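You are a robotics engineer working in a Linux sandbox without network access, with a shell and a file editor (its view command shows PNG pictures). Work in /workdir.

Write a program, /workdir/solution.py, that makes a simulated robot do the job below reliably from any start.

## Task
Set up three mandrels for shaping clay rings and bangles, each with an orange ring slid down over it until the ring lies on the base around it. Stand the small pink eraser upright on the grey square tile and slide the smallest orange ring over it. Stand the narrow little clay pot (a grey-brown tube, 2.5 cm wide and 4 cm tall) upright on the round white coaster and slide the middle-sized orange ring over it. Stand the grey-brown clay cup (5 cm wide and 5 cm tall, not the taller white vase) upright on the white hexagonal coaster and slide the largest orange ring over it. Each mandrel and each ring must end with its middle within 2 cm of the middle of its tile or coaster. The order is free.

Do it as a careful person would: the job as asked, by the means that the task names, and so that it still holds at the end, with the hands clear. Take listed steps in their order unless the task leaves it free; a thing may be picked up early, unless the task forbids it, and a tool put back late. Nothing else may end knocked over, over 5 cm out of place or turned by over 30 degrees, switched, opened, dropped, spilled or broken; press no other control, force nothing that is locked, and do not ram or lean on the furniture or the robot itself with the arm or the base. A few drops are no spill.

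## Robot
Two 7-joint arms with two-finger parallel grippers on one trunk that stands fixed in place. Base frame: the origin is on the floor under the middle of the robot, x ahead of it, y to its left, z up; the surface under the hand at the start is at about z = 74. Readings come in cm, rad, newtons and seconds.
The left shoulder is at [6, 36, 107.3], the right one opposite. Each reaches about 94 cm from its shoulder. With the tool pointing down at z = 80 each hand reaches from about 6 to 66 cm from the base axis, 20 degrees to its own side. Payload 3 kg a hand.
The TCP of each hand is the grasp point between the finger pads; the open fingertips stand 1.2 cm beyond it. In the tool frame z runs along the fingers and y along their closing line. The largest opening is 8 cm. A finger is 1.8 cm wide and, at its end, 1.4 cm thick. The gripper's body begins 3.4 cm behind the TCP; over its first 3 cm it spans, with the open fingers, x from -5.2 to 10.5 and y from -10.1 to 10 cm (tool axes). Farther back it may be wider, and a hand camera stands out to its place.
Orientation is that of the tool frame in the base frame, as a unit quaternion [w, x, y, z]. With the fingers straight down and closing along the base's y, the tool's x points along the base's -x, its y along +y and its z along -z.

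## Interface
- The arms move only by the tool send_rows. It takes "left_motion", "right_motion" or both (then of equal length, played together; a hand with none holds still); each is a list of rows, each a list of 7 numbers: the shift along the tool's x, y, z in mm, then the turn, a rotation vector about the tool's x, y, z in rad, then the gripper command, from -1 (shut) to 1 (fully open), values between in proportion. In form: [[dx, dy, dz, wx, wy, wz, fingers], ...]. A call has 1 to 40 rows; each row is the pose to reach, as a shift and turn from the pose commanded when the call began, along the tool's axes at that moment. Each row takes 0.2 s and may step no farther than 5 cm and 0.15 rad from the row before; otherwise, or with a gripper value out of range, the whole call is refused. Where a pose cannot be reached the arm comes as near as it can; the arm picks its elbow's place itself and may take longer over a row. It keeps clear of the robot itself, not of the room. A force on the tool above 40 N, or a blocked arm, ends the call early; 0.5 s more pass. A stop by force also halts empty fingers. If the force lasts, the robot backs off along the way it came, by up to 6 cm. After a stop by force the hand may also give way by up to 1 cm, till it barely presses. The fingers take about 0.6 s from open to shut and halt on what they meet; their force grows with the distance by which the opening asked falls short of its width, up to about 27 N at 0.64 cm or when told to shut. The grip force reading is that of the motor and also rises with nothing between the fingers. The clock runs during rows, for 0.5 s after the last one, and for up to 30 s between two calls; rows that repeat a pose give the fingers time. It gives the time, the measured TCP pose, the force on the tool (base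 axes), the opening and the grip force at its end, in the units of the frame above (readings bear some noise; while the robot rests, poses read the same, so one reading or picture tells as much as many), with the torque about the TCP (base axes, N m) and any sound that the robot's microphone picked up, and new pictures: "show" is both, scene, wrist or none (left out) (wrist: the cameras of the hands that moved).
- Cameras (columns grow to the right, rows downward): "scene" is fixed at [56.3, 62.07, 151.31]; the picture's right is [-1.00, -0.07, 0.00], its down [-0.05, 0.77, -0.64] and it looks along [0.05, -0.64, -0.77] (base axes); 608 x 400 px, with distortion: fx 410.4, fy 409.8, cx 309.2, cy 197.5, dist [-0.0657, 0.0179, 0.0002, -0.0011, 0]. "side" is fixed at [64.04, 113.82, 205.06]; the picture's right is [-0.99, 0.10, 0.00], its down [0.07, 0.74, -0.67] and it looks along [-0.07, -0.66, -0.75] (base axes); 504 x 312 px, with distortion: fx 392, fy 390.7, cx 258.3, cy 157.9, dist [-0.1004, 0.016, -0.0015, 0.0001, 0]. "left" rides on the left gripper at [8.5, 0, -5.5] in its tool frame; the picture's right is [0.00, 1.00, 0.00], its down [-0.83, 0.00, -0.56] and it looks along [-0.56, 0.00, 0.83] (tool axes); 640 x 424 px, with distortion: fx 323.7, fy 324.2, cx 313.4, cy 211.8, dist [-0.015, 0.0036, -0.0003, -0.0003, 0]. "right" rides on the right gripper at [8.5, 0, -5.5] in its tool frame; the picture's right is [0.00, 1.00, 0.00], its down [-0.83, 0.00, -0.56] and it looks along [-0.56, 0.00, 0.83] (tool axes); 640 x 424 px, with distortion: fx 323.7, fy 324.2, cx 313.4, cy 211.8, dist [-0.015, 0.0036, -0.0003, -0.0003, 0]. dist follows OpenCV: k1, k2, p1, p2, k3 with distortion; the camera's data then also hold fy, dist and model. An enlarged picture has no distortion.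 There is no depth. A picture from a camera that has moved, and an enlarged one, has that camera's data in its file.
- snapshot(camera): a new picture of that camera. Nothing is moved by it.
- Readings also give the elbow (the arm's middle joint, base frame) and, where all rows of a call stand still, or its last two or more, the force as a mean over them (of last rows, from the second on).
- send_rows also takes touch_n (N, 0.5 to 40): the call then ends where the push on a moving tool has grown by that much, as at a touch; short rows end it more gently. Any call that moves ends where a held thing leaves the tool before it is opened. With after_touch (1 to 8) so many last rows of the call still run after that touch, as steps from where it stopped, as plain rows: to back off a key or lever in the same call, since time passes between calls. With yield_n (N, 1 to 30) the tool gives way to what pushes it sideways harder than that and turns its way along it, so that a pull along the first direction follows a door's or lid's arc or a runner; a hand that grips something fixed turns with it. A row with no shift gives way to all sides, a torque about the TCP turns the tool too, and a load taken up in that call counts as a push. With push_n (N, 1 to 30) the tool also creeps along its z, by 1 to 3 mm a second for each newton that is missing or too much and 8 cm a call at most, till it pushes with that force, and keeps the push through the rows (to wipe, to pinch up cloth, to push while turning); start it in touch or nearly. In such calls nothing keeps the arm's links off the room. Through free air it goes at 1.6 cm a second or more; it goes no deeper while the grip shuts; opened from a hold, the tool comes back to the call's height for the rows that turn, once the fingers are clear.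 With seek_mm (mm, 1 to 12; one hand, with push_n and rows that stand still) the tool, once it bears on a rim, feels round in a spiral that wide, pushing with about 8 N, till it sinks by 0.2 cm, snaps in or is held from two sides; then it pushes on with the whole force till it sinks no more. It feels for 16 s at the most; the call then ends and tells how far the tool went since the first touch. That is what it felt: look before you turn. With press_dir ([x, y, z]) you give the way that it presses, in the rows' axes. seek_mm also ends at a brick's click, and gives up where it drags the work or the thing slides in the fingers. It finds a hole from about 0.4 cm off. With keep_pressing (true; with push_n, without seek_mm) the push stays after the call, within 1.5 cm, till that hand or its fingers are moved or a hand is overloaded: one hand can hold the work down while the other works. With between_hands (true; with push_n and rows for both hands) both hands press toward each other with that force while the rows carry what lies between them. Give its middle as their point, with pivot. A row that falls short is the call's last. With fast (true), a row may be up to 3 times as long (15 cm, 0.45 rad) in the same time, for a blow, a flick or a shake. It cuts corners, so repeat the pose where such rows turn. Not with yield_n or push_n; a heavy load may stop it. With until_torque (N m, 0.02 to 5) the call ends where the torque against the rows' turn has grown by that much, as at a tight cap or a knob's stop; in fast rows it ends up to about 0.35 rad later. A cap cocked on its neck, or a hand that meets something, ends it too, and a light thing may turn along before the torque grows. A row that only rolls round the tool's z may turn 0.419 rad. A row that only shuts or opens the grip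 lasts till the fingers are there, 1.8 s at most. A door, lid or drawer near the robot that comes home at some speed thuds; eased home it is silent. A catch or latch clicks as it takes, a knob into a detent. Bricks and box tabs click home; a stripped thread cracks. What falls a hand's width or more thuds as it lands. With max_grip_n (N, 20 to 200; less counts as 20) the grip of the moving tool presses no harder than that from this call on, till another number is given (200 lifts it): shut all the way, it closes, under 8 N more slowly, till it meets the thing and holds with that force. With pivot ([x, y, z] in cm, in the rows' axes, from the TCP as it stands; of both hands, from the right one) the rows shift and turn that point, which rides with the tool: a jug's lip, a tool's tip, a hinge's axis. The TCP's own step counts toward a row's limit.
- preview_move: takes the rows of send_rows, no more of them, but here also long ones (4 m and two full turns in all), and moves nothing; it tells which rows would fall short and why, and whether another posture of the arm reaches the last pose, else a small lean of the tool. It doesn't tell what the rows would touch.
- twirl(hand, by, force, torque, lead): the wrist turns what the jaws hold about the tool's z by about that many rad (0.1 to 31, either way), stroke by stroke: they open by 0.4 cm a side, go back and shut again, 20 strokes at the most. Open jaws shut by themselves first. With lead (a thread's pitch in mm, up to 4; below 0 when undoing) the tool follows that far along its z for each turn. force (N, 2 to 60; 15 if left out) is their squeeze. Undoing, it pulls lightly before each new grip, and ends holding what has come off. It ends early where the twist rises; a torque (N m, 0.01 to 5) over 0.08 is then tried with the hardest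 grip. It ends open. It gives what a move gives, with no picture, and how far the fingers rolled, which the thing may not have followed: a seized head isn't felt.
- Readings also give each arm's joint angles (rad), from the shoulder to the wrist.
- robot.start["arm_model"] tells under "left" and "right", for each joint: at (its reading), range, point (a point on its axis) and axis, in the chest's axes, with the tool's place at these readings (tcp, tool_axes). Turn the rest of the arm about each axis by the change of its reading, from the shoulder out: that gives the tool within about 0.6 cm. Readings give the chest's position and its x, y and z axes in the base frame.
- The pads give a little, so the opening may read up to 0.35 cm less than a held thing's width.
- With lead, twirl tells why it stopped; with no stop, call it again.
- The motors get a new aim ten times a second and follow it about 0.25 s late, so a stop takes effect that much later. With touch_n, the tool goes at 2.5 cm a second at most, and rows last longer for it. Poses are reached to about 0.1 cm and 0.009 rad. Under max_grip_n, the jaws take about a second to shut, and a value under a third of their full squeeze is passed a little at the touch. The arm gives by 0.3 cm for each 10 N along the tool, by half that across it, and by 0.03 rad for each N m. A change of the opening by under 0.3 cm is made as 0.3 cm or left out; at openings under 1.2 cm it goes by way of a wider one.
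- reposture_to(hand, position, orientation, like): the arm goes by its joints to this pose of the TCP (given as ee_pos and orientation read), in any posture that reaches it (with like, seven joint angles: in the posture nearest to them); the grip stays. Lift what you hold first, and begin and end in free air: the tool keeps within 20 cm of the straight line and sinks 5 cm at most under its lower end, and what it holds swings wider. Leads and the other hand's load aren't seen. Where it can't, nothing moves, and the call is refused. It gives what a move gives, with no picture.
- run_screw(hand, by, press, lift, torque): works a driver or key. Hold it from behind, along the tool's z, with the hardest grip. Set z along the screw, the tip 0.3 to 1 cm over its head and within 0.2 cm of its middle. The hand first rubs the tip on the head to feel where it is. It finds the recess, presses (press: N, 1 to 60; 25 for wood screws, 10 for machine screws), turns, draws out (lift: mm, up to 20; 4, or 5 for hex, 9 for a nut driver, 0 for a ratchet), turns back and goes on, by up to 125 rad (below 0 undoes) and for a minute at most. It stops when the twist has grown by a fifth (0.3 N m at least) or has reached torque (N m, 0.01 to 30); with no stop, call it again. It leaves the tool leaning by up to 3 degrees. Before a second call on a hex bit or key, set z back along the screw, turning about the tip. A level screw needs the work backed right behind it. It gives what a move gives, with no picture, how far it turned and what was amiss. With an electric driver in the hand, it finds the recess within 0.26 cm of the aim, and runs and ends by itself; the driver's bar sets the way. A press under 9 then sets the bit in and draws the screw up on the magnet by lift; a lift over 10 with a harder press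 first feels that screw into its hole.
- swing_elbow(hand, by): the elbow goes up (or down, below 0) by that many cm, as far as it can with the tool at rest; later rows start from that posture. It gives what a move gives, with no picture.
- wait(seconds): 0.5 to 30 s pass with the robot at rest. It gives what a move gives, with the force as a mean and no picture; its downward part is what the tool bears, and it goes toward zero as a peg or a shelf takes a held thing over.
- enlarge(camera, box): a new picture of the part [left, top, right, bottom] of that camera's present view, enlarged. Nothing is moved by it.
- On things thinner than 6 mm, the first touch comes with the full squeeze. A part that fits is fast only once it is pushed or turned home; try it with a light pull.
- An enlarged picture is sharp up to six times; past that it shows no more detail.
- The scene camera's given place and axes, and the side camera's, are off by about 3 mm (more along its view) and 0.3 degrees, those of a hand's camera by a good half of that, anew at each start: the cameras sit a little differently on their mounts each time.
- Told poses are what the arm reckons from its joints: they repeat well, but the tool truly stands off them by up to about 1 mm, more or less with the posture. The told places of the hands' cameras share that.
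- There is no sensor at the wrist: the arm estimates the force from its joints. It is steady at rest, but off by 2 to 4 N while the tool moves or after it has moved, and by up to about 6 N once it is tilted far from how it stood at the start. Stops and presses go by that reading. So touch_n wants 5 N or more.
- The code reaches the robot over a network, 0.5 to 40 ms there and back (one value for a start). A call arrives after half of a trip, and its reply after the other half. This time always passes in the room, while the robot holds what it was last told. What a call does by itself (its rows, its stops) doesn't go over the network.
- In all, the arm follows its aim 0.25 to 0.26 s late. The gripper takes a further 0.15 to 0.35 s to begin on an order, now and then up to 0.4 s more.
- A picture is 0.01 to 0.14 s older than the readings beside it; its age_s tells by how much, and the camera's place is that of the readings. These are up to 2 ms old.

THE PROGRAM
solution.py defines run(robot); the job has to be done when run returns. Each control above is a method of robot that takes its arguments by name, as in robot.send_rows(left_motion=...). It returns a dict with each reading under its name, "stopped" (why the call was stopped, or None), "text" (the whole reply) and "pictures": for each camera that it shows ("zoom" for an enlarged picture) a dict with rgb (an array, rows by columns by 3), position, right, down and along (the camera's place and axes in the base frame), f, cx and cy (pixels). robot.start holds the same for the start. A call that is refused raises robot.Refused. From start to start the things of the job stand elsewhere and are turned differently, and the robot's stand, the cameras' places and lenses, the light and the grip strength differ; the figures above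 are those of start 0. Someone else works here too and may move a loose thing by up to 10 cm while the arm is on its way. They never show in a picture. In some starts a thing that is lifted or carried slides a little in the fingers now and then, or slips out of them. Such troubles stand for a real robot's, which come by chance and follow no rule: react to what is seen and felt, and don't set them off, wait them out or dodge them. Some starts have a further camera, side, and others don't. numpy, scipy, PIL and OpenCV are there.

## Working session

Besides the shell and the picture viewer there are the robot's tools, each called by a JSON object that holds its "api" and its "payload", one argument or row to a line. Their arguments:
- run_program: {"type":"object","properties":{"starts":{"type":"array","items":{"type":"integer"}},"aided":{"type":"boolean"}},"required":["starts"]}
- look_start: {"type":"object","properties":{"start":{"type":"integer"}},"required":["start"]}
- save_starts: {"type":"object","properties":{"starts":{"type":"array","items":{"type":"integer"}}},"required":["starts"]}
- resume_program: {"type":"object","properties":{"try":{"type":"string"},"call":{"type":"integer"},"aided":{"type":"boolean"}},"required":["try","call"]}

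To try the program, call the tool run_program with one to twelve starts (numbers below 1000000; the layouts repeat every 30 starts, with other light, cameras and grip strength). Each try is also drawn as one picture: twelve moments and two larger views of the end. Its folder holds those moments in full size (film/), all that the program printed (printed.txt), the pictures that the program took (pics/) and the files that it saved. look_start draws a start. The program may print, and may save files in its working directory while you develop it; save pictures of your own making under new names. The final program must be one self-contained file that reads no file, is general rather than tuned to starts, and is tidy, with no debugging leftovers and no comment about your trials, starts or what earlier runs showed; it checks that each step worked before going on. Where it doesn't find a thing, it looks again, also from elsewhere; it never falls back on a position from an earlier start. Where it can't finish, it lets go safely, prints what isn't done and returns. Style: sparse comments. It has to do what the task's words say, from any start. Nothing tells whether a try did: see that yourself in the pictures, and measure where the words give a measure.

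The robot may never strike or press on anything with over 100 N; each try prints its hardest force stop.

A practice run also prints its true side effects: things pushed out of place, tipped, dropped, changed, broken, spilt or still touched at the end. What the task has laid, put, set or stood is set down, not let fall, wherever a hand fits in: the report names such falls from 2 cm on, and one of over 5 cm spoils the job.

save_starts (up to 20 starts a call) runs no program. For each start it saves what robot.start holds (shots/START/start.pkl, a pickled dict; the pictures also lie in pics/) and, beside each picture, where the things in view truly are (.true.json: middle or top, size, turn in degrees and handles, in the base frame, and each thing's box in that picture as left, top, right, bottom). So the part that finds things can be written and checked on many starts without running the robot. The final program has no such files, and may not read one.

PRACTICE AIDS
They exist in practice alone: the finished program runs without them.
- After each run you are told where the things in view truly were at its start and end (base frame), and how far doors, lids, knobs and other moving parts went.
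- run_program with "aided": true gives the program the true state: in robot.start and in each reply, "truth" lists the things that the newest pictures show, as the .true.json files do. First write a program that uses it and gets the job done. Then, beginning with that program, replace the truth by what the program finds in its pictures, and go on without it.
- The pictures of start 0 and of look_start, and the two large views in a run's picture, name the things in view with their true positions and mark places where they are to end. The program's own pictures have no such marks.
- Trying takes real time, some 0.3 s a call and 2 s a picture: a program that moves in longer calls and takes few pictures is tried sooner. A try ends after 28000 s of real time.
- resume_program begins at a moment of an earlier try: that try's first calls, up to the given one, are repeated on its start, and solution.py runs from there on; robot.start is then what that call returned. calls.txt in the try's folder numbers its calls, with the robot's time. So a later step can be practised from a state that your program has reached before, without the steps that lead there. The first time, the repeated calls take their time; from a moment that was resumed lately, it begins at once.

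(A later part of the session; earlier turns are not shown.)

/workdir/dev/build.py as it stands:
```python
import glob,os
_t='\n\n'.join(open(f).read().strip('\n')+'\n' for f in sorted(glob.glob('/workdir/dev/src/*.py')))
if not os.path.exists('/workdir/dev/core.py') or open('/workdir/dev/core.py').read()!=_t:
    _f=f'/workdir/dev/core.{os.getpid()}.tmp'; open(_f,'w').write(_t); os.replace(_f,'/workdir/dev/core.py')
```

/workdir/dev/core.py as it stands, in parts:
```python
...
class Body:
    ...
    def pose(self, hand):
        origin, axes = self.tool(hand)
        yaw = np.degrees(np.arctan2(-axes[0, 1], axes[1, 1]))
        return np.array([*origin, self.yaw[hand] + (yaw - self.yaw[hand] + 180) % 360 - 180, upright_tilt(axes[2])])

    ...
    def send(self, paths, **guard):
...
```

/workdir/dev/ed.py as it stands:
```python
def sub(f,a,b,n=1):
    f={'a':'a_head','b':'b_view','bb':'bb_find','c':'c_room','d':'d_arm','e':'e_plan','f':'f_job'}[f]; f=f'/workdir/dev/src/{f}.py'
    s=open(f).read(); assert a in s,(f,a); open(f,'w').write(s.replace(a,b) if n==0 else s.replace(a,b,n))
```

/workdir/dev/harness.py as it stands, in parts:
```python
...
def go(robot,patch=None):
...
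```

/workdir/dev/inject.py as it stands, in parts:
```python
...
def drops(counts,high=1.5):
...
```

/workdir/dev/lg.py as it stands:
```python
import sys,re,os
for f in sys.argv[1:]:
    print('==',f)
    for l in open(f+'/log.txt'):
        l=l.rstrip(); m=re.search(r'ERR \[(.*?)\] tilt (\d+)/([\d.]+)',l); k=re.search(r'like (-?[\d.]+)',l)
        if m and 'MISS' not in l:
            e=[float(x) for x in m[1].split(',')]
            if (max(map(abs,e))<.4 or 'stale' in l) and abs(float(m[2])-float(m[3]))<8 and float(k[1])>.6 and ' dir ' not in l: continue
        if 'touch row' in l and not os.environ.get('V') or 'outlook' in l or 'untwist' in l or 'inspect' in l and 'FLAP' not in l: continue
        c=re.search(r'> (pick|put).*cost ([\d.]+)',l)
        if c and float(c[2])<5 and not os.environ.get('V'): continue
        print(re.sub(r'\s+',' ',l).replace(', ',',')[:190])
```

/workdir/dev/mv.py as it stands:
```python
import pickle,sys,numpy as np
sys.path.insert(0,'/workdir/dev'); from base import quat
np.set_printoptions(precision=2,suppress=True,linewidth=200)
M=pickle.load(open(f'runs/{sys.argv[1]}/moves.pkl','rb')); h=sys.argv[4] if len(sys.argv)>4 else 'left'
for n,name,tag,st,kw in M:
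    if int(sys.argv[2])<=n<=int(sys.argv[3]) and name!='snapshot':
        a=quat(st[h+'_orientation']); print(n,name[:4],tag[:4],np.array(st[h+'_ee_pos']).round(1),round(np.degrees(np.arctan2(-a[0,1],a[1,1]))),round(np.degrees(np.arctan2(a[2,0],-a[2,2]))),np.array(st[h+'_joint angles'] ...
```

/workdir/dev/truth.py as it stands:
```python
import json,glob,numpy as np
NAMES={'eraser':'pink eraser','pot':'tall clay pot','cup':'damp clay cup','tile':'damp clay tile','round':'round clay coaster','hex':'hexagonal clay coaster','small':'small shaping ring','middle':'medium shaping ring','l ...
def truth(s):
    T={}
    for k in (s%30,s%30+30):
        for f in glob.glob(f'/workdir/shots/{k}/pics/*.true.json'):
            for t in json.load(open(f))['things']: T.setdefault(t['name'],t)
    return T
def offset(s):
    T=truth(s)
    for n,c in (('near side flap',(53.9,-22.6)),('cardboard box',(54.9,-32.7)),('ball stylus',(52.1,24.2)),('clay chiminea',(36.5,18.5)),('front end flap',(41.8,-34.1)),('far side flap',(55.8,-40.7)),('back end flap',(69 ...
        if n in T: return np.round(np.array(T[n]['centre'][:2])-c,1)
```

{"api": "resume_program", "payload": {
  "try": "027_start518",
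  "call": 49
}}

```text
start 518: the program ran to its end; ended at 83 s after 0 calls; force stops 1, the hardest at 40 N; side effects: pink cap is still touched; picture: runs/031_start518/film.png
truly, at the start (base frame, cm): pink eraser middle [53.8, -9.3, 75.2], turned 77.0 degrees; damp clay tile middle [61.2, -2.4, 74.3], turned 4.0 degrees; small shaping ring middle [64.6, 17.9, 75.0], turned -116.0 degrees; tall clay pot middle [38.9, 20.4, 76.1], turned 71.0 degrees; round clay coaster middle [53.0, 10.5, 74.3], turned -90.0 degrees; medium shaping ring middle [66.0, 28.0, 75.0], turned -90.0 degrees; damp clay cup middle [31.0, -1.0, 76.6], turned -90.0 degrees; hexagonal clay coaster middle [63.0, 10.0, 74.3], turned -90.0 degrees; large shaping ring middle [64.0, 37.0, 75.0], turned -90.0 degrees; near side flap middle [53.9, -12.6, 87.1], turned to 78.0 degrees (shut -90.0, open 78.0); front end flap middle [41.8, -24.1, 89.2], turned to 22.0 degrees (shut -90.0, open 22.0); yellow slip cup middle [38.5, -12.1, 75.6], turned -90.0 degrees; ball stylus middle [52.1, 34.2, 74.5], turned -61.0 degrees; clay crumb middle [51.6, 0.3, 74.3], turned -50.0 degrees; cardboard box middle [54.9, -22.7, 80.2], turned -84.0 degrees; clay pack middle [47.8, -23.5, 77.4], turned -85.0 degrees
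truly, at the end (base frame, cm): damp clay tile middle [61.2, -2.4, 74.3], turned 4.0 degrees; small shaping ring middle [64.6, 17.9, 75.0], turned -116.0 degrees; tall clay pot middle [38.9, 20.4, 76.1], turned 71.0 degrees; round clay coaster middle [53.0, 10.5, 74.3], turned -90.0 degrees; medium shaping ring middle [66.0, 28.0, 75.0], turned -90.0 degrees; damp clay cup middle [31.0, -1.0, 76.6], turned -90.0 degrees; hexagonal clay coaster middle [63.0, 10.0, 74.3], turned -90.0 degrees; large shaping ring middle [64.0, 37.0, 75.0], turned -90.0 degrees; near side flap middle [53.9, -12.6, 87.1], turned to 78.0 degrees (shut -90.0, open 78.0); cardboard box middle [54.9, -22.7, 80.2], turned -84.0 degrees; yellow slip cup middle [38.5, -12.1, 75.6], turned -90.0 degrees; steel pottery rib middle [42.5, 6.1, 74.1], turned -90.0 degrees; green clay shaper middle [36.1, -5.9, 74.5], turned -4.0 degrees; packing paper middle [63.7, -24.2, 81.2], its own corners [[63.0, -18.4, 74.4], [61.1, -27.9, 74.4], [61.1, -28.0, 85.9], [63.5, -18.2, 86.8]], 11% lying open; round sponge middle [32.1, -9.7, 76.6]; clay coil middle [40.8, 9.0, 74.5], turned -132.0 degrees
truly, parts that move: near side flap turns from -90 (shut) to 78 (open) degrees: 78 at the start, 78 to 78 on the way, 78 at the end; front end flap turns from -90 (shut) to 22 (open) degrees: 22 at the start, 22 to 22 on the way, 22 at the end; far side flap turns from -90 (shut) to 26 (open) degrees: 26 at the start, 26 to 26 on the way, 26 at the end; back end flap turns from -90 (shut) to 48 (open) degrees: 48 at the start, 48 to 48 on the way, 48 at the end
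stopped in row 3 (left hand): the force on the tool passed its limit at 40 N (the readings are from after the stop); the commanded pose is now the measured one ['stops so far: 1, the hardest at 40 N', 'stopped in row 3 (left hand): the force on the tool passed its limit at 40 N (the readings are from after the stop); the commanded pose is now the measured one'] [53.74, -9.15, 75.94] [-1.4, -0.2, 2.4] 1.43
```

```bash
cd /workdir; sed -n '1,50p' runs/027_start518/calls.txt | grep -v snapshot | tr '\n' ';'; python3 dev/mv.py runs/028_start518 40 52 left | cut -c1-200
```

```text
1 1.8 s send_rows;4 3.4 s send_rows;7 5.0 s send_rows;10 6.6 s send_rows;13 8.3 s send_rows;16 9.9 s send_rows;19 11.9 s send_rows;20 13.9 s send_rows;21 15.6 s send_rows;22 17.4 s send_rows;23 19.1 s send_rows;24 20.8 s send_rows;27 22.6 s send_rows;30 24.2 s send_rows;31 25.8 s reposture_to;32 27.2 s reposture_to;35 29.1 s send_rows;36 30.8 s send_rows;37 32.7 s send_rows;38 34.6 s send_rows;39 36.3 s send_rows;40 68.3 s send_rows;41 70.2 s send_rows;42 72.0 s send_rows;43 73.4 s reposture_to;44 75.3 s send_rows;46 77.4 s send_rows;48 82.1 s send_rows;49 83.2 s send_rows;Traceback (most recent call last):
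  File "/workdir/dev/mv.py", line 4, in <module>
    M=pickle.load(open(f'runs/{sys.argv[1]}/moves.pkl','rb')); h=sys.argv[4] if len(sys.argv)>4 else 'left'
                  ~~~~^^^^^^^^^^^^^^^^^^^^^^^^^^^^^^^^^^^^^^
FileNotFoundError: [Errno 2] No such file or directory: 'runs/runs/028_start518/moves.pkl'
```

```bash
cd /workdir; python3 - <<'EOF'
import sys; sys.path.insert(0,'dev')
from ed import sub
sub('d', """        self.asked[hand] = width
        self.send({hand: np.tile(self.pose(hand), (3, 1))})
""", """        self.asked[hand] = width
        for _ in range(3):
            if not self.send({hand: np.tile(self.pose(hand), (3, 1))}):
                return
""")
EOF
python3 dev/build.py; cat > solution.py <<'EOF'
import sys; sys.path.insert(0,'/workdir/dev')
import harness, inject
def run(robot): harness.go(robot, inject.drops(dict(eraser=1,pot=2,cup=2)))
EOF
```

```text
(no output)
```

{"api": "run_program", "payload": {
  "starts": [402,531,536,544],
  "aided": true
}}

```text
start 402: the program ran to its end; ended at 666 s after 409 calls; force stops 0; side effects: none; picture: runs/032_start402/film.png
truly, at the start (base frame, cm): pink eraser middle [31.1, -29.1, 75.2], turned 36.0 degrees; damp clay tile middle [58.5, -17.7, 74.3], turned 127.0 degrees; small shaping ring middle [61.0, 10.0, 75.0], turned -90.0 degrees; tall clay pot middle [32.2, 9.0, 76.1], turned -90.0 degrees; round clay coaster middle [48.0, 0.5, 74.3], turned -90.0 degrees; medium shaping ring middle [61.0, 18.0, 75.0], turned -90.0 degrees; damp clay cup middle [26.0, -11.0, 76.6], turned -90.0 degrees; hexagonal clay coaster middle [45.3, -16.8, 74.3], turned 76.0 degrees; large shaping ring middle [60.5, 25.9, 75.0], turned 168.0 degrees; near side flap middle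 [48.9, -22.6, 87.1], turned to 78.0 degrees (shut -90.0, open 78.0); back end flap middle [64.2, -31.1, 88.3], turned to 48.0 degrees (shut -90.0, open 48.0); far side flap middle [50.8, -40.7, 89.4], turned to 26.0 degrees (shut -90.0, open 26.0); packing paper middle [58.7, -34.2, 81.2], its own corners [[58.0, -28.4, 74.4], [56.1, -37.9, 74.4], [56.1, -38.0, 85.9], [58.5, -28.2, 86.8]], 11% lying open; front end flap middle [36.8, -34.1, 89.2], turned to 22.0 degrees (shut -90.0, open 22.0); cardboard box middle [49.9, -32.7, 80.2], turned -84.0 degrees; clay pack middle [51.1, -32.5, 77.4], turned -83.0 degrees
truly, at the end (base frame, cm): pink eraser middle [58.5, -16.1, 75.9], turned -9.0 degrees; damp clay tile middle [58.5, -17.7, 74.3], turned 127.0 degrees; small shaping ring middle [58.5, -16.4, 75.7], turned -32.0 degrees; tall clay pot middle [48.1, 0.6, 76.7], turned 14.0 degrees; round clay coaster middle [48.0, 0.4, 74.3], turned -90.0 degrees; medium shaping ring middle [48.0, 0.7, 75.7], turned -100.0 degrees; damp clay cup middle [45.5, -16.3, 77.2], turned 30.0 degrees; hexagonal clay coaster middle [45.3, -16.8, 74.3], turned 76.0 degrees; large shaping ring middle [45.8, -16.3, 75.7], turned 133.0 degrees; art brush middle [59.0, 65.6, 86.6], turned -72.0 degrees; art brush middle [60.0, 66.3, 86.6], turned -40.0 degrees; art brush middle [60.5, 67.9, 86.6], turned 8.0 degrees; art brush middle [59.8, 69.0, 86.4], turned 5.0 degrees; far side flap middle [50.8, -40.7, 89.4], turned to 26.0 degrees (shut -90.0, open 26.0); brush jar middle [58.3, 67.6, 81.5], turned -90.0 degrees; wooden modelling spatula middle [41.5, 63.3, 74.2], turned 0.0 degrees
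truly, parts that move: near side flap turns from -90 (shut) to 78 (open) degrees: 78 at the start, 78 to 78 on the way, 78 at the end; back end flap turns from -90 (shut) to 48 (open) degrees: 48 at the start, 48 to 48 on the way, 48 at the end; far side flap turns from -90 (shut) to 26 (open) degrees: 26 at the start, 26 to 26 on the way, 26 at the end; front end flap turns from -90 (shut) to 22 (open) degrees: 22 at the start, 22 to 22 on the way, 22 at the end
Trying again: injected.
Trying again: injected.
Trying again: injected.
Trying again: injected.
Trying again: injected.

start 531: the program ran to its end; ended at 921 s after 536 calls; force stops 0; side effects: steel rib was pushed out of place; altar was pushed out of place; picture: runs/032_start531/film.png
truly, at the start (base frame, cm): pink eraser middle [35.6, -34.1, 75.2], turned -32.0 degrees; damp clay tile middle [61.4, -12.2, 74.3], turned -163.0 degrees; small shaping ring middle [66.0, 10.0, 75.0], turned -90.0 degrees; tall clay pot middle [40.8, 9.3, 76.1], turned -76.0 degrees; round clay coaster middle [53.3, -2.2, 74.3], turned 179.0 degrees; medium shaping ring middle [66.7, 16.3, 75.0], turned 28.0 degrees; damp clay cup middle [31.0, -11.0, 76.6], turned -90.0 degrees; hexagonal clay coaster middle [66.0, -0.7, 74.3], turned -127.0 degrees; large shaping ring middle [64.0, 27.0, 75.0], turned -90.0 degrees; near side flap middle [53.9, -22.6, 87.1], turned to 78.0 degrees (shut -90.0, open 78.0); front end flap middle [41.8, -34.1, 89.2], turned to 22.0 degrees (shut -90.0, open 22.0); far side flap middle [55.8, -40.7, 89.4], turned to 26.0 degrees (shut -90.0, open 26.0); maroon paint brush middle [63.1, 39.9, 74.5], turned 96.0 degrees; rubber stamp middle [55.5, 44.5,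 77.7], turned -80.0 degrees; ball stylus middle [52.1, 24.2, 74.5], turned -61.0 degrees; back end flap middle [69.2, -31.1, 88.3], turned to 48.0 degrees (shut -90.0, open 48.0)
truly, at the end (base frame, cm): pink eraser middle [61.5, -12.0, 75.9], turned -125.0 degrees; damp clay tile middle [61.5, -12.2, 74.3], turned -163.0 degrees; small shaping ring middle [61.6, -12.2, 75.7], turned 150.0 degrees; tall clay pot middle [54.7, -2.5, 76.7], turned -80.0 degrees; round clay coaster middle [53.8, -1.8, 74.3], turned 176.0 degrees; medium shaping ring middle [54.7, -2.6, 75.7], turned 39.0 degrees; damp clay cup middle [66.1, -0.8, 77.2], turned -115.0 degrees; hexagonal clay coaster middle [66.0, -0.7, 74.3], turned -127.0 degrees; large shaping ring middle [66.2, -0.8, 75.7], turned 20.0 degrees; art brush middle [64.0, 65.6, 86.6], turned -72.0 degrees; art brush middle [65.0, 66.3, 86.6], turned -40.0 degrees; art brush middle [64.8, 69.0, 86.4], turned 5.0 degrees; art brush middle [65.5, 67.9, 86.6], turned 8.0 degrees; far side flap middle [55.8, -40.7, 89.4], turned to 26.0 degrees (shut -90.0, open 26.0); brush jar middle [63.3, 67.6, 81.5], turned -90.0 degrees; wooden modelling spatula middle [46.5, 63.3, 74.2], turned 0.0 degrees
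truly, parts that move: near side flap turns from -90 (shut) to 78 (open) degrees: 78 at the start, 78 to 78 on the way, 78 at the end; front end flap turns from -90 (shut) to 22 (open) degrees: 22 at the start, 22 to 22 on the way, 22 at the end; far side flap turns from -90 (shut) to 26 (open) degrees: 26 at the start, 26 to 26 on the way, 26 at the end; back end flap turns from -90 (shut) to 48 (open) degrees: 48 at the start, 48 to 48 on the way, 48 at the end
Trying again: injected.
Trying again: injected.
Trying again: injected.
Trying again: injected.
Trying again: injected.
Trying again: the hand met something on its way down.

start 536: the program ran to its end; ended at 982 s after 587 calls; force stops 1, the hardest at 40 N; side effects: tall pot tipped; picture: runs/032_start536/film.png
truly, at the start (base frame, cm): pink eraser middle [39.5, -7.9, 75.2], turned -90.0 degrees; damp clay tile middle [52.5, 1.0, 74.3], turned -90.0 degrees; small shaping ring middle [61.0, 20.0, 75.0], turned -90.0 degrees; tall clay pot middle [32.3, 19.0, 76.1], turned -90.0 degrees; round clay coaster middle [48.0, 10.5, 74.3], turned -90.0 degrees; medium shaping ring middle [61.0, 28.0, 75.0], turned -90.0 degrees; damp clay cup middle [26.0, -1.0, 76.6], turned -90.0 degrees; hexagonal clay coaster middle [58.0, 10.0, 74.3], turned -90.0 degrees; large shaping ring middle [59.0, 37.0, 75.0], turned -90.0 degrees; near side flap middle [48.9, -12.6, 87.1], turned to 78.0 degrees (shut -90.0, open 78.0); back end flap middle [64.2, -21.1, 88.3], turned to 48.0 degrees (shut -90.0, open 48.0); far side flap middle [50.8, -30.7, 89.4], turned to 26.0 degrees (shut -90.0, open 26.0); packing paper middle [58.7, -24.2, 81.2], its own corners [[58.0, -18.4, 74.4],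 [56.1, -27.9, 74.4], [56.1, -28.0, 85.9], [58.5, -18.2, 86.8]], 11% lying open; front end flap middle [36.8, -24.1, 89.2], turned to 22.0 degrees (shut -90.0, open 22.0); cardboard box middle [49.9, -22.7, 80.2], turned -84.0 degrees; clay pack middle [51.1, -22.5, 77.4], turned -83.0 degrees
truly, at the end (base frame, cm): pink eraser middle [54.8, -3.4, 75.9], turned -71.0 degrees; damp clay tile middle [54.9, -3.6, 74.3], turned -93.0 degrees; small shaping ring middle [54.8, -3.6, 75.7], turned 149.0 degrees; tall clay pot middle [47.2, 7.5, 75.9], turned -129.0 degrees; round clay coaster middle [48.0, 10.5, 74.3], turned -90.0 degrees; medium shaping ring middle [61.0, 28.0, 75.0], turned -90.0 degrees; damp clay cup middle [58.1, 10.1, 77.2], turned 90.0 degrees; hexagonal clay coaster middle [58.1, 10.0, 74.3], turned -90.0 degrees; large shaping ring middle [58.0, 10.1, 75.7], turned -99.0 degrees; art brush middle [59.0, 75.6, 86.6], turned -72.0 degrees; art brush middle [60.0, 76.3, 86.6], turned -40.0 degrees; art brush middle [60.5, 77.9, 86.6], turned 8.0 degrees; art brush middle [59.8, 79.0, 86.4], turned 5.0 degrees; rubber stamp middle [50.5, 54.5, 77.7], turned -80.0 degrees; ink pad middle [53.4, 65.5, 74.7], turned -90.0 degrees; brush jar middle [58.3, 77.6, 81.5], turned -90.0 degrees
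truly, parts that move: near side flap turns from -90 (shut) to 78 (open) degrees: 78 at the start, 78 to 78 on the way, 78 at the end; back end flap turns from -90 (shut) to 48 (open) degrees: 48 at the start, 48 to 48 on the way, 48 at the end; far side flap turns from -90 (shut) to 26 (open) degrees: 26 at the start, 26 to 26 on the way, 26 at the end; front end flap turns from -90 (shut) to 22 (open) degrees: 22 at the start, 22 to 22 on the way, 22 at the end
Trying again: injected.
Trying again: injected.
Trying again: injected.
Trying again: injected.
Trying again: the hand met something on its way down.
Trying again: injected.
Not done: the clay pot on the round coaster with the middle-sized ring round it.

start 544: the program ran to its end; ended at 865 s after 513 calls; force stops 0; side effects: none; picture: runs/032_start544/film.png
truly, at the start (base frame, cm): pink eraser middle [37.2, -19.8, 75.2], turned 104.0 degrees; damp clay tile middle [70.6, -6.0, 74.3], turned -120.0 degrees; small shaping ring middle [78.2, 16.6, 75.0], turned 166.0 degrees; tall clay pot middle [49.9, 15.1, 76.1], turned 156.0 degrees; round clay coaster middle [63.0, 5.5, 74.3], turned -90.0 degrees; medium shaping ring middle [76.0, 23.0, 75.0], turned -90.0 degrees; damp clay cup middle [41.0, -6.0, 76.6], turned -90.0 degrees; hexagonal clay coaster middle [76.4, 6.3, 74.3], turned 76.0 degrees; large shaping ring middle [74.0, 32.0, 75.0], turned -90.0 degrees; front end flap middle [51.8, -29.1, 89.2], turned to 22.0 degrees (shut -90.0, open 22.0); near side flap middle [63.9, -17.6, 87.1], turned to 78.0 degrees (shut -90.0, open 78.0); clay chiminea middle [46.5, 23.5, 79.2], turned -106.0 degrees; emery cloth middle [49.1, 40.0, 74.3], its own corners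 [[44.1, 42.6, 75.5], [39.7, 35.4, 74.4], [60.8, 38.7, 74.5], [57.4, 43.4, 74.0]], 100% lying open; ball stylus middle [62.1, 29.2, 74.5], turned -61.0 degrees; pink sponge middle [55.0, 48.5, 75.6]; sanding sponge middle [39.3, 32.3, 75.3]
truly, at the end (base frame, cm): pink eraser middle [70.2, -4.9, 75.9], turned -178.0 degrees; damp clay tile middle [70.3, -4.7, 74.3], turned -122.0 degrees; small shaping ring middle [70.6, -5.4, 75.7], turned 126.0 degrees; tall clay pot middle [63.1, 5.5, 76.7], turned 120.0 degrees; round clay coaster middle [63.0, 5.3, 74.3], turned -94.0 degrees; medium shaping ring middle [63.1, 5.6, 75.7], turned -110.0 degrees; damp clay cup middle [76.2, 6.3, 77.2], turned 115.0 degrees; hexagonal clay coaster middle [76.4, 6.3, 74.3], turned 76.0 degrees; large shaping ring middle [76.1, 6.1, 75.7], turned -129.0 degrees; clay roller middle [45.5, 68.0, 76.5], turned -90.0 degrees; lump of soft clay middle [37.0, 68.5, 76.6]; art brush middle [74.0, 70.7, 86.6], turned -72.0 degrees; canvas board middle [39.5, 68.0, 74.6], turned -90.0 degrees; art brush middle [75.0, 71.3, 86.6], turned -40.0 degrees; care card middle [56.5, 59.0, 74.0], its own corners [[49.9, 55.7, 74.0], [62.6, 54.8, 74.0], [63.1, 62.3, 74.0], [50.4, 63.2, 74.0]], 100% lying open; wooden modelling spatula middle [56.5, 68.3, 74.2], turned 0.0 degrees
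truly, parts that move: front end flap turns from -90 (shut) to 22 (open) degrees: 22 at the start, 22 to 22 on the way, 22 at the end; near side flap turns from -90 (shut) to 78 (open) degrees: 78 at the start, 78 to 78 on the way, 78 at the end; far side flap turns from -90 (shut) to 26 (open) degrees: 26 at the start, 26 to 26 on the way, 26 at the end; back end flap turns from -90 (shut) to 48 (open) degrees: 48 at the start, 48 to 48 on the way, 48 at the end
Trying again: injected.
Trying again: injected.
Trying again: the hand met something on its way down.
Trying again: injected.
Trying again: injected.
Trying again: injected.
```

```bash
cd /workdir; python3 dev/lg.py runs/032_start536 | cut -c1-175 | awk 'NR>1' | tail -75
```

```text
[76 147s] load [-0.22,0.01,0.76] up -50 w 1.44 like 0.59 ERR [-0.03,-0.17,0.1] tilt 92/90 dir 61/151.0
[77 148s] > put goal(tile,None,[0.0,0.0]) left [54.66,-3.11,76.52,-80.0,-38.0] aside 0 cost 9.1
[84 159s] find tile 1 tile@[54.82,-3.72,74.35] like 0.54 ERR [0.02,-0.12,0.05] tilt 0/0
[129 222s] INJECT pot [44.3 11.5] -60
[138 238s] PRINT Trying again: injected.
[138 238s] > look_round [44.86,12.39,82.32,-129.6,-36.18]
[145 245s] find pot 3 pot@[40.79,14.02,75.23] ax[0.59,0.81,-0.01] like 0.83 ERR [-0.01,-0.08,0.03] tilt 91/90 dir 54/-36.0
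[145 245s] > pick pot left [41.46,14.94,75.64,53.9,50.0] aside 0 cost 5.6
[150 256s] find pot 1 pot@[40.77,13.84,75.23] ax[0.6,0.8,-0.01] like 0.53 ERR [-0.03,-0.26,0.03] tilt 91/90 dir 53/-36.0
[152 259s] find pot 1 pot@[40.79,13.89,75.23] ax[0.61,0.79,-0.01] like 0.67 ERR [-0.01,-0.21,0.03] tilt 91/90 dir 52/-36.0
[155 263s] load [0.42,0.01,1.17] up -41 w 2.41 like 0.83 ERR [-0.01,-0.21,0.03] tilt 91/90 dir 54/-36.0
[156 264s] INJECT pot [46.5 8.3] 60
[163 277s] PRINT Trying again: injected.
[163 277s] > look_round [47.17,7.71,82.5,-39.97,19.01]
[169 282s] find pot 3 None MISS
[169 282s] > survey
[217 336s] find pot 18 None MISS
[217 336s] > survey
[261 412s] find pot 18 None MISS
[273 460s] INJECT cup [55.9 11.1] 48
[281 474s] PRINT Trying again: injected.
[281 474s] > look_round [55.44,9.95,83.95,-110.24,48.08]
[287 479s] find cup 3 cup@[53.33,10.18,76.64] ax[0.07,-0.99,0.09] like 0.78 ERR [0.03,-0.02,0.14] tilt 85/85 dir -86/-10.0
[287 479s] find pot 3 None MISS
[287 479s] > survey
[336 534s] find cup 18 cup@[53.36,10.21,76.65] ax[0.06,-0.99,0.1] like 0.86 ERR [0.06,0.01,0.15] tilt 84/85 dir -87/-10.0
[336 534s] find pot 18 None MISS
[336 534s] > survey
[377 602s] find cup 18 cup@[53.35,10.23,76.59] ax[0.06,-1.0,0.07] like 0.87 ERR [0.05,0.03,0.09] tilt 86/85 dir -87/-10.0
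[377 602s] find pot 18 None MISS
[383 640s] find cup 1 cup@[53.35,10.19,76.59] ax[0.06,-1.0,0.07] like 0.91 ERR [0.05,-0.01,0.09] tilt 86/85 dir -86/-10.0
[385 643s] find cup 1 cup@[53.32,10.1,76.59] ax[0.06,-1.0,0.07] like 0.85 ERR [0.02,-0.1,0.09] tilt 86/85 dir -87/-10.0
[388 647s] load [-0.09,-0.06,2.3] up -1 w 4.97 like 0.81 ERR [0.1,0.04,-0.05] tilt 86/85 dir -87/-11.0
[395 657s] load [-0.09,-0.06,2.3] up -1 w 4.97 like 0.70 ERR [0.02,-0.24,-0.03] tilt 86/85 dir 140/-140.0
[397 659s] load [-0.09,-0.06,2.3] up -1 w 4.97 like 0.76 ERR [0.05,-0.24,-0.04] tilt 86/85 dir 140/-140.0
[400 662s] load [-0.03,-0.14,2.23] up -2 w 4.97 like 1.00 ERR [-0.06,-0.2,0.01] tilt 87/86 dir 140/-139.0
[403 665s] find cup 1 cup@[38.62,1.25,76.42] ax[-0.75,0.66,0.0] like 1.05 ERR [0.02,-0.15,0.02] tilt 90/87 dir 139/-135.0
[414 686s] find cup 1 cup@[38.66,1.4,76.42] ax[-0.76,0.65,0.0] like 0.93 ERR [0.06,0.0,0.02] tilt 90/87 dir 139/-135.0
[416 689s] find cup 1 cup@[38.66,1.36,76.42] ax[-0.76,0.65,0.0] like 0.87 ERR [0.06,-0.04,0.02] tilt 90/87 dir 139/-135.0
[417 692s] send_rows pick {'touch_n': 9} stopped in row 6 (right hand): the force on the tool passed its limit at 40 N (the readings are from after the stop); the commanded po
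[417 692s] PRINT Trying again: the hand met something on its way down.
[418 694s] > look_round [37.41,2.46,76.64,138.7,50.0]
[426 701s] find cup 3 cup@[38.62,1.39,76.46] ax[-0.76,0.66,0.02] like 1.04 ERR [0.02,-0.01,0.06] tilt 89/87 dir 139/-135.0
[426 701s] find pot 3 None MISS
[439 735s] find cup 1 cup@[38.6,1.28,76.46] ax[-0.75,0.66,0.02] like 0.93 ERR [0.0,-0.12,0.06] tilt 89/87 dir 139/-135.0
[441 738s] find cup 1 cup@[38.64,1.35,76.46] ax[-0.77,0.63,0.02] like 0.68 ERR [0.04,-0.05,0.06] tilt 89/87 dir 141/-135.0
[444 742s] load [-1.48,-0.0,0.44] up 84 w 4.72 like 1.13 ERR [0.06,-0.11,-0.04] tilt 84/87 dir 139/-137.0
[448 747s] load [-1.48,-0.0,0.44] up 84 w 4.72 like 1.02 ERR [0.06,-0.18,-0.08] tilt 90/93 dir 90/-176.0
[450 750s] load [-1.48,-0.0,0.44] up 84 w 4.72 like 1.02 ERR [0.05,-0.23,-0.07] tilt 90/93 dir 90/-176.0
[453 752s] load [-1.48,-0.0,0.44] up 84 w 4.72 like 0.94 ERR [0.03,-0.21,-0.01] tilt 90/92 dir 90/-177.0
[456 755s] find cup 1 cup@[38.62,1.29,76.42] ax[0.03,1.0,0.0] like 0.72 ERR [-0.08,-0.21,0.02] tilt 90/88 dir 88/175.0
[456 755s] > pick cup right [38.67,2.95,76.64,88.12,50.0] aside 0 cost 5.5
[467 778s] find cup 1 cup@[38.66,1.46,76.42] ax[0.02,1.0,0.0] like 0.99 ERR [-0.04,-0.04,0.02] tilt 90/88 dir 89/175.0
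[469 780s] find cup 1 cup@[38.66,1.45,76.42] ax[0.02,1.0,0.0] like 0.94 ERR [-0.04,-0.05,0.02] tilt 90/88 dir 89/175.0
[472 784s] load [0.87,0.08,1.51] up -39 w 4.75 like 0.64 ERR [-0.08,-0.11,-0.1] tilt 89/88 dir 88/174.0
[473 786s] INJECT cup [53.3 12. ] 48
[480 797s] PRINT Trying again: injected.
[480 797s] > look_round [54.37,12.31,84.29,19.76,9.2]
[486 803s] find cup 3 cup@[55.27,14.45,76.43] ax[0.84,0.54,-0.01] like 0.88 ERR [-0.03,-0.05,0.03] tilt 90/88 dir 33/110.0
[486 803s] find pot 3 None MISS
[497 852s] find cup 1 cup@[55.19,14.34,76.43] ax[0.84,0.54,-0.01] like 0.91 ERR [-0.11,-0.16,0.03] tilt 90/88 dir 33/110.0
[499 855s] find cup 1 cup@[55.13,14.31,76.43] ax[0.85,0.53,-0.01] like 0.91 ERR [-0.17,-0.19,0.03] tilt 90/88 dir 32/110.0
[502 859s] load [-1.47,-0.03,0.4] up 87 w 4.68 like 0.72 ERR [-0.22,-0.21,-0.06] tilt 87/88 dir 33/110.0
[507 866s] load [-1.3,-0.04,0.5] up 84 w 4.68 like 1.04 ERR [-0.08,-0.29,-0.12] tilt 87/91 dir 90/-177.0
[509 868s] load [-1.3,-0.04,0.5] up 84 w 4.68 like 1.07 ERR [-0.04,-0.2,-0.16] tilt 87/91 dir 90/-176.0
[512 870s] load [-1.3,-0.04,0.5] up 84 w 4.68 like 1.02 ERR [-0.04,-0.24,-0.17] tilt 87/90 dir 90/179.0
[515 874s] find cup 1 cup@[38.5,1.17,76.42] ax[0.01,1.0,0.0] like 0.61 ERR [-0.1,-0.23,-0.08] tilt 90/87 dir 90/162.0
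[515 874s] > pick cup right [38.51,2.84,76.64,89.54,50.0] aside 0 cost 5.6
[527 896s] find cup 1 cup@[38.58,1.36,76.42] ax[-0.01,1.0,0.0] like 0.94 ERR [-0.02,-0.04,-0.08] tilt 90/87 dir 90/162.0
[529 898s] find cup 1 cup@[38.56,1.32,76.42] ax[0.0,1.0,0.0] like 0.93 ERR [-0.04,-0.08,-0.08] tilt 90/87 dir 90/162.0
[532 903s] load [0.88,0.04,1.47] up -40 w 4.72 like 0.52 ERR [-0.04,-0.08,-0.08] tilt 90/87 dir 90/161.0
[540 913s] find hex 1 hex@[58.07,10.2,74.35] like 0.59 ERR [0.07,0.2,0.05] tilt 0/0
[582 972s] > leave
[587 982s] PRINT Not done: the clay pot on the round coaster with the middle-sized ring round it.
[587 982s] END
```

```bash
cd /workdir; cat dev/show.py dev/crop.py dev/t_lying.py; python3 dev/lg.py runs/032_start531 | grep -v -E "load|find" | cut -c1-200
```

```text
from off import *
run=sys.argv[1]; L=pickle.load(open(f'runs/{run}/log.pkl','rb')); ims=[]
for n in map(int,sys.argv[2:]):
    l=min((l for l in L if 'n' in l),key=lambda l:abs(l['n']-n)); v=mkview(l); im=v.rgb.copy(); st=l['st']; h=l['cam']; o=np.array(st[h+'_ee_pos']); R=quat(st[h+'_orientation']); v.eye=o+R@l['mount']
    ths=[Thing(**t) for t in l['things'].values()]+([Thing(**l['load']).carried(o,R)] if l['load'] else [])
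    for t in ths:
        if unit(t.centre-v.eye)@v.matrix[2]>.5:
            for p,w,c in edges(t,v.eye,v.project,0):
                for x in v.project(p): cv2.circle(im,tuple(map(int,x)),1,(0,255,0),-1)
    cv2.putText(im,str(l['n']),(5,20),0,.7,(255,255,255),2); ims.append(im)
ims+=[0*ims[0]]*(len(ims)%2)
cv2.imwrite('dev/m1.png',np.vstack([np.hstack(ims[i:i+2]) for i in range(0,len(ims),2)])[...,::-1])
from off import *
run,name=sys.argv[1:3]; L=[l for l in pickle.load(open(f'runs/{run}/log.pkl','rb')) if 'n' in l]; ims=[]
for l in L:
    if any(int(a.split('-')[0])<=l['n']<=int(a.split('-')[-1]) for a in sys.argv[3:]):
        v=mkview(l); st=l['st']; h=l['cam']; o=np.array(st[h+'_ee_pos']); R=quat(st[h+'_orientation']); v.eye=o+R@l['mount']
        c=np.array(l['truth'][name]['centre']); p=v.project(c); size=213; r=max(KINDS[name].radius,KINDS[name].height/2)*1.9*324/((c-v.eye)@v.matrix[2]); k=size/2/r
        im=cv2.warpAffine(v.rgb[...,::-1],np.array([[k,0,size/2-k*p[0]],[0,k,size/2-k*p[1]]]),(size,size),flags=cv2.INTER_CUBIC); im=np.clip(im*(120/max(im.mean(),1)),0,255).astype(np.uint8)
        cv2.putText(im,str(l['n']),(5,20),0,.6,(0,255,0),2); ims.append(im)
sheet(ims,'dev/m1.png',6)
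from off import *
import re
# run, name, last call of look_round (3 views), true direction
CASES=[('026_start402','eraser',94,-71),('026_start402','pot',242,5),('026_start402','cup',382,57),('026_start402','cup',404,58),('026_start403','eraser',68,-28),('026_start403','pot',188,-44),('026_start403','pot',210,-44),('026_start403','cup',344,60),('026_start403','cup',365,65),
('026_start400','eraser',64,58),('026_start400','eraser',83,56),('026_start400','pot',176,-32),('026_start400','cup',249,47),('026_start400','cup',276,142),('026_start409','eraser',78,56),('026_start409','eraser',97,53),('026_start409','pot',188,-100),('026_start409','cup',279,69)]
def vw(l):
    st=l['st']; h=l['cam']; o=np.array(st[h+'_ee_pos']); R=quat(st[h+'_orientation']); v=View(l['pic'],o+R@l['mount'],l['wood']); v.hide_fingers(o,R,st[h+'_width']); return v
_L={}
def case(run,name,n):
    if run not in _L: _L.clear(); _L[run]=[l for l in pickle.load(open(f'runs/{run}/log.pkl','rb')) if 'n' in l]
    ls=[l for l in _L[run] if l['n']<=n][-3:]; others=[Thing(**t) for k,t in ls[-1]['things'].items() if k!=name]
    return [vw(l) for l in ls],others,ls[-1]['truth'][name]
if __name__=='__main__':
  for run,name,n,d in CASES:
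    V,others,t=case(run,name,n); out=[]
    for dd in (d,d+180):
        th=lying(name,t['centre'],np.radians(dd)); th.centre[2]=max(t['centre'][2],th.centre[2]-.05); th=fit(th,V,others,[.3,.3,.1,.06],UP,(.03,.03,1,.09)); out+=[likeness(th,V,others),*[lip_evidence(th,[v]) for v in V]]
    ch=Chart(V,np.array(t['centre'][:2])+[1,1],15); G=[g for g in guesses(name,ch,others) if not g.upright]; g=min(G,key=lambda g:np.linalg.norm(g.centre[:2]-t['centre'][:2])+2*(1-g.axis[:2]@[np.cos(np.radians(d)),np.sin(np.radians(d))])) if G else None
    r=find(name,ch,others); ang=lambda x:round((np.degrees(np.arctan2(x.axis[1],x.axis[0]))-d+180)%360-180)
    print(run[-3:],name,n,t['tilt'],np.round(out,2),'guess',g and ((g.centre[:2]-t['centre'][:2]).round(1),ang(g)),'found',r and ((r.centre-t['centre']).round(1),ang(r),round(np.degrees(np.arccos(r.axis[2])))))
== runs/032_start531
[0 0s] > survey
[37 33s] > pick eraser left [35.52,-34.11,75.9,10.0,-9.0] aside 3 cost 13.5
[50 83s] INJECT eraser [ 53.8 -12.6] 48
[61 103s] PRINT Trying again: injected.
[61 103s] > look_round [53.87,-12.22,81.41,70.32,39.19]
[64 106s] TRUTH MOVED pot [40.8,9.3,76.1] -> [42.2,9.1,76.1] tilt 0 yaw -76.0 -68.0
[64 106s] TRUTH MOVED round [53.3,-2.2,74.3] -> [53.8,-1.8,74.3] tilt 0 yaw 179.0 176.0
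[64 106s] TRUTH MOVED cup [31.0,-11.0,76.6] -> [32.4,-11.5,76.5] tilt 0 yaw -90.0 -124.0
[69 111s] > pick eraser left [54.22,-11.34,75.67,69.96,42.0] aside 0 cost 6.9
[78 125s] > put goal(tile,None,[0.0,0.0]) left [61.37,-11.44,76.5,-80.0,-38.0] aside 0 cost 5.7
[129 195s] INJECT pot [46.3 3.8] 48
[135 205s] PRINT Trying again: injected.
[135 205s] > look_round [47.13,3.21,82.63,-40.06,48.07]
[142 211s] > survey
[188 262s] > pick pot left [48.21,1.87,75.67,-38.05,42.0] aside 0 cost 7.1
[200 309s] INJECT pot [50.9 0.9] 48
[206 319s] PRINT Trying again: injected.
[206 319s] > look_round [51.42,0.69,82.91,-40.13,0.29]
[213 326s] > survey
[261 380s] > survey
[314 495s] INJECT cup [56.2 -4.3] 48
[322 508s] PRINT Trying again: injected.
[322 508s] > look_round [56.9,-3.26,83.99,60.27,47.99]
[341 561s] > put goal(None,None,[59.5,7.0]) left [59.48,7.23,78.34,80.0,62.0] aside 0 cost 7.2
[367 623s] INJECT cup [60.2 2.5] 48
[374 635s] PRINT Trying again: injected.
[374 635s] > look_round [59.74,1.39,84.05,-109.96,48.19]
[390 684s] > put goal(hex,None,[0.0,0.0]) left [65.92,-0.33,79.24,-60.0,-42.0] aside 3 cost 7.1
[403 701s] > pick pot right [52.55,-0.09,76.38,145.68,-31.0] aside 6 cost 19.2
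[422 762s] > put goal(None,None,[57.5,7.5]) right [57.32,7.67,77.11,130.0,52.5] aside 0 cost 5.1
[475 833s] > put goal(round,pot,[0.0,0.0]) left [54.71,-2.61,76.77,0.0,4.0] aside 0 cost 10.1
[493 860s] send_rows pick {'touch_n': 9} stopped in row 6 (left hand): the force on the tool changed by as much as was asked; the commanded pose now lies on the row's line,as far along as th
[493 860s] PRINT Trying again: the hand met something on its way down.
[494 862s] > look_round [64.01,26.93,76.1,0.0,0.0]
[530 911s] > leave
[536 921s] END
```

```bash
cd /workdir; python3 dev/crop.py 032_start536 pot 164-170
```

```text
(no output)
```

View /workdir/dev/m1.png

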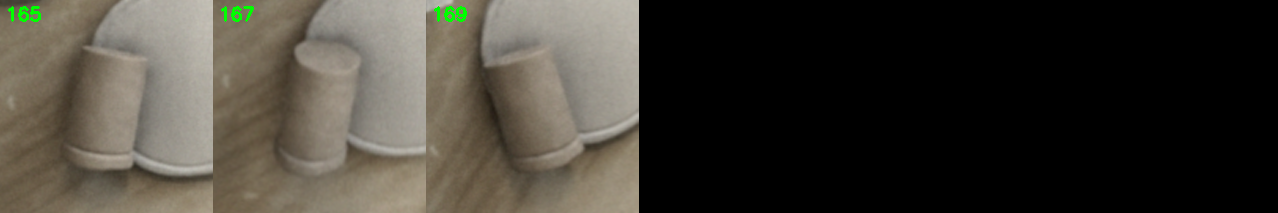

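```bash
cd /workdir; python3 dev/mv.py 032_start531 48 64 left | cut -c1-220; grep -E "^\[(13[5-9]|14[0-9]|18[0-8]|20[6-9]|21[0-3]|26[01]|30[0-9]|32[2-9]|39[0-9]|40[0-3]) " runs/032_start531/log.txt | grep -E "pot" | cut -c1-200
```

```text
48 send pick [ 35.6 -34.1  75.9] 10 -9 [ 1.04  1.11  0.24  1.15 -0.47  0.9   1.61] [1. 0. 1.] 1.49
50 send pick [ 32.6 -34.7  77.4] 10 -9 [ 1.08  1.07  0.24  1.19 -0.47  0.92  1.66] [ 0.  1. -0.] 1.49
51 send star [ 32.6 -32.9  88.1] 10 -9 [ 1.    0.82  0.31  1.37 -0.45  0.99  1.65] [ 1.  0. -0.] 1.49
52 send star [ 33.4 -19.4  83.6] 10 -5 [ 0.81  0.56  0.32  1.97 -0.43  0.64  1.6 ] [-0. -1.  1.] 1.49
53 send star [33.8 -4.7 81.3] 10 -1 [ 0.6   0.36  0.34  2.4  -0.35  0.41  1.41] [ 1. -1.  1.] 1.49
54 send star [37.6 -2.2 78.7] 21 7 [ 0.41  0.46  0.41  2.37 -0.16  0.39  1.29] [-2.  1.  8.] 1.49
55 repo star [37.6 -2.2 78.8] 21 7 [0.8  0.42 0.07 2.36 0.23 0.4  1.01] [2. 1. 1.] 1.49
56 send star [48.5 -8.8 78.3] 54 29 [0.53 0.69 0.21 1.92 0.65 0.62 1.08] [ 0. -0.  1.] 1.49
57 send star [ 53.9 -12.1  81.5] 70 39 [0.44 0.74 0.29 1.78 0.87 0.61 1.13] [0. 0. 2.] 1.49
58 send star [ 53.9 -12.1  77.4] 70 39 [0.44 0.84 0.3  1.74 0.88 0.57 1.09] [ 1. -1.  4.] 1.49
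59 send star [ 53.9 -12.1  77.4] 70 39 [0.44 0.84 0.3  1.74 0.88 0.58 1.09] [ 1. -1.  4.] 7.99
60 send star [ 53.9 -12.1  81.4] 70 39 [0.44 0.74 0.3  1.78 0.87 0.61 1.14] [ 0. -1.  1.] 7.99
61 send star [ 53.9 -12.2  81.4] 70 39 [0.44 0.74 0.3  1.78 0.87 0.61 1.14] [1. 0. 2.] 0.0
62 send look [ 53.9 -12.2  89.7] 70 39 [0.44 0.57 0.28 1.83 0.82 0.71 1.26] [ 0. -1.  2.] 7.95
63 send look [ 56.9 -12.2  90. ] 60 22 [0.6  0.64 0.11 1.63 0.42 0.86 1.46] [1. 1. 1.] 7.95
[142 211s]    find pot 3 None MISS 
[188 262s]    find pot 18 pot@[47.33, 2.55, 75.27] ax[0.79, -0.62, 0.04] like 0.86 ERR [-0.07, -0.15, 0.07] tilt 88/89 dir -38/-129.0
[188 262s] > pick pot left [48.21, 1.87, 75.67, -38.05, 42.0] aside 0 cost 7.1
[213 326s]    find pot 3 None MISS 
[261 380s]    find pot 18 None MISS 
[301 447s]    find pot 18 None MISS 
[328 513s]    find pot 3 pot@[51.68, 0.51, 75.99] ax[0.82, -0.56, 0.05] like 0.72 ERR [-0.02, 0.01, 0.09] tilt 87/87 dir -34/-121.0
[403 701s] > pick pot right [52.55, -0.09, 76.38, 145.68, -31.0] aside 6 cost 19.2
```

```bash
cd /workdir; cat dev/off.py | head -60; cat dev/t_room.py | head -40; ls runs/032_start531/film
```

```text
import sys,os,pickle,time; sys.path.insert(0,'/workdir/dev')
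import build
from core import *
import core
from truth import truth,offset,NAMES
from base import quat
np.set_printoptions(precision=2,suppress=True,linewidth=200)
def mkview(l):
    st=l['st'];h=l['cam']
    return View(l['pic'],l['pic']['position'],0).hide_fingers(np.array(st[h+'_ee_pos']),quat(st[h+'_orientation']),st[h+'_width'])
def true_things(s):
    T=truth(s); return {n:standing(n,T[N]['centre'],turn=np.radians(T[N]['yaw']+45*(n=='tile'))) for n,N in NAMES.items()}
def stereo_of(V,key):
    f=f'/workdir/dev/cache/{key}.pkl'
    if os.path.exists(f):
        S=Stereo.__new__(Stereo); S.views=V; S.heights=[h.astype(np.float32) for h in pickle.load(open(f,'rb'))]
    else:
        S=Stereo(V); pickle.dump([h.astype(np.float32) for h in S.heights],open(f,'wb'))
    return S
def show_room(R,things,s):
    solid=R.clutter==0
    H=np.where(solid.any(-1),(60-solid[...,::-1].argmax(-1))*.5,0)
    im=cv2.applyColorMap(np.clip(H*12+20,0,255).astype(np.uint8),cv2.COLORMAP_TURBO); im[H==0]=0; im[(H==0)&R.bare]=70
    im=cv2.resize(im,None,fx=3,fy=3,interpolation=cv2.INTER_NEAREST)
    px=lambda p:(int((p[1]-R.corner[1])*6+1),int((p[0]-R.corner[0])*6+1))
    for t in things.values(): cv2.circle(im,px(t.centre),int(t.kind.radius*6),(255,255,255),1)
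    o=offset(s); a=np.array([.994,.11]);b=np.array([-.11,.994]);p=np.array([54.1,-26.1])+o
    cv2.polylines(im,[np.array([px(p+a*i*12+b*j*6.7) for i,j in((-1,0),(-1,1),(1,1),(1,0))])],True,(0,0,0),1)
    cv2.putText(im,str(s),(5,20),0,.7,(255,255,255),2); return im
import glob
def truth_things(l):
    out={}
    for n,t in l['truth'].items():
        th=Thing(n,np.array(t['centre'],float),turning(np.radians(t['yaw']+{'tile':45,'hex':HEX0}.get(n,0))*UP))
        if not t.get('held') and t['tilt']<3:
            th.centre[2]=(74 if th.foot<74.4 else 74.7)+th.kind.height/2
        out[n]=th
    return out
HEX0=0
_logs={}
def log_of(run):
    L=pickle.load(open(run+'/log.pkl','rb'))
    for l in L:
        st=l['st']; h=l['cam']
        if h in HANDS:
            o,a=np.array(st[h+'_ee_pos']),quat(st[h+'_orientation']); l['tool']=(o,a)
            m=[k for k in L if k['cam']==h][0]; mo,ma=np.array(m['st'][h+'_ee_pos']),quat(m['st'][h+'_orientation'])
            l['view']=View(l['pic'],o+a@((m['pic']['position']-mo)@ma),0); l['view'].hide_fingers(o,a,st[h+'_width'])
    return [l for l in L if 'view' in l]
def draw(thing,view,others=(),size=200,col=(0,255,0)):
    o=Outline(thing,view,list(others)); c=view.project(thing.centre); r=max(np.ptp(view.project(np.vstack([thing.circle(*s) for s in thing.kind.profile])),axis=0).max()*.7,14); k=size/2/r
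    im=cv2.warpAffine(view.rgb[...,::-1],np.array([[k,0,size/2-k*c[0]],[0,k,size/2-k*c[1]]]),(size,size),flags=cv2.INTER_CUBIC)
    im=np.clip(im*(120/max(im.mean(),1)),0,255).astype(np.uint8)
    for p,w,cue in o.parts:
        for q in (view.project(p+thing.centre)-c)*k+size/2: cv2.circle(im,(int(q[0]),int(q[1])),1,col,-1)
    return im
def sheet(ims,f,n=9):
    ims=list(ims)
    while len(ims)%n: ims.append(ims[0]*0)
    cv2.imwrite(f,np.vstack([np.hstack(ims[i:i+n]) for i in range(0,len(ims),n)]))
from off import *
ims=[]
for run in sys.argv[1:]:
    run='runs/'+run; V,T=survey_views(run); s=seed_of(run); S=stereo_of(V,'r'+run[5:]); E=70+offset(s)[0]; P=S.points(E-44); c=find_carton(P)
    print(run,'carton',c.slabs[0][0][:2]-offset(s),np.degrees(np.arctan2(c.slabs[0][1][1,0],c.slabs[0][1][0,0])))
    R=Room(E,S,P,c,T.values()); im=show_room(R,T,s); PL=Planner(R,None,T,[])
    for n in("small","cup"): p=PL.free_spot(n).spot; print(n,p-offset(s)); cv2.circle(im,(int((p[1]-R.corner[1])*6+1),int((p[0]-R.corner[0])*6+1)),8,(255,0,255),2)
    ims.append(im)
sheet(ims,'dev/m1.png',2)
00_0s.png
01_23s.png
02_70s.png
03_108s.png
04_138s.png
05_176s.png
06_220s.png
07_294s.png
08_366s.png
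09_575s.png
10_772s.png
11_921s.png
```

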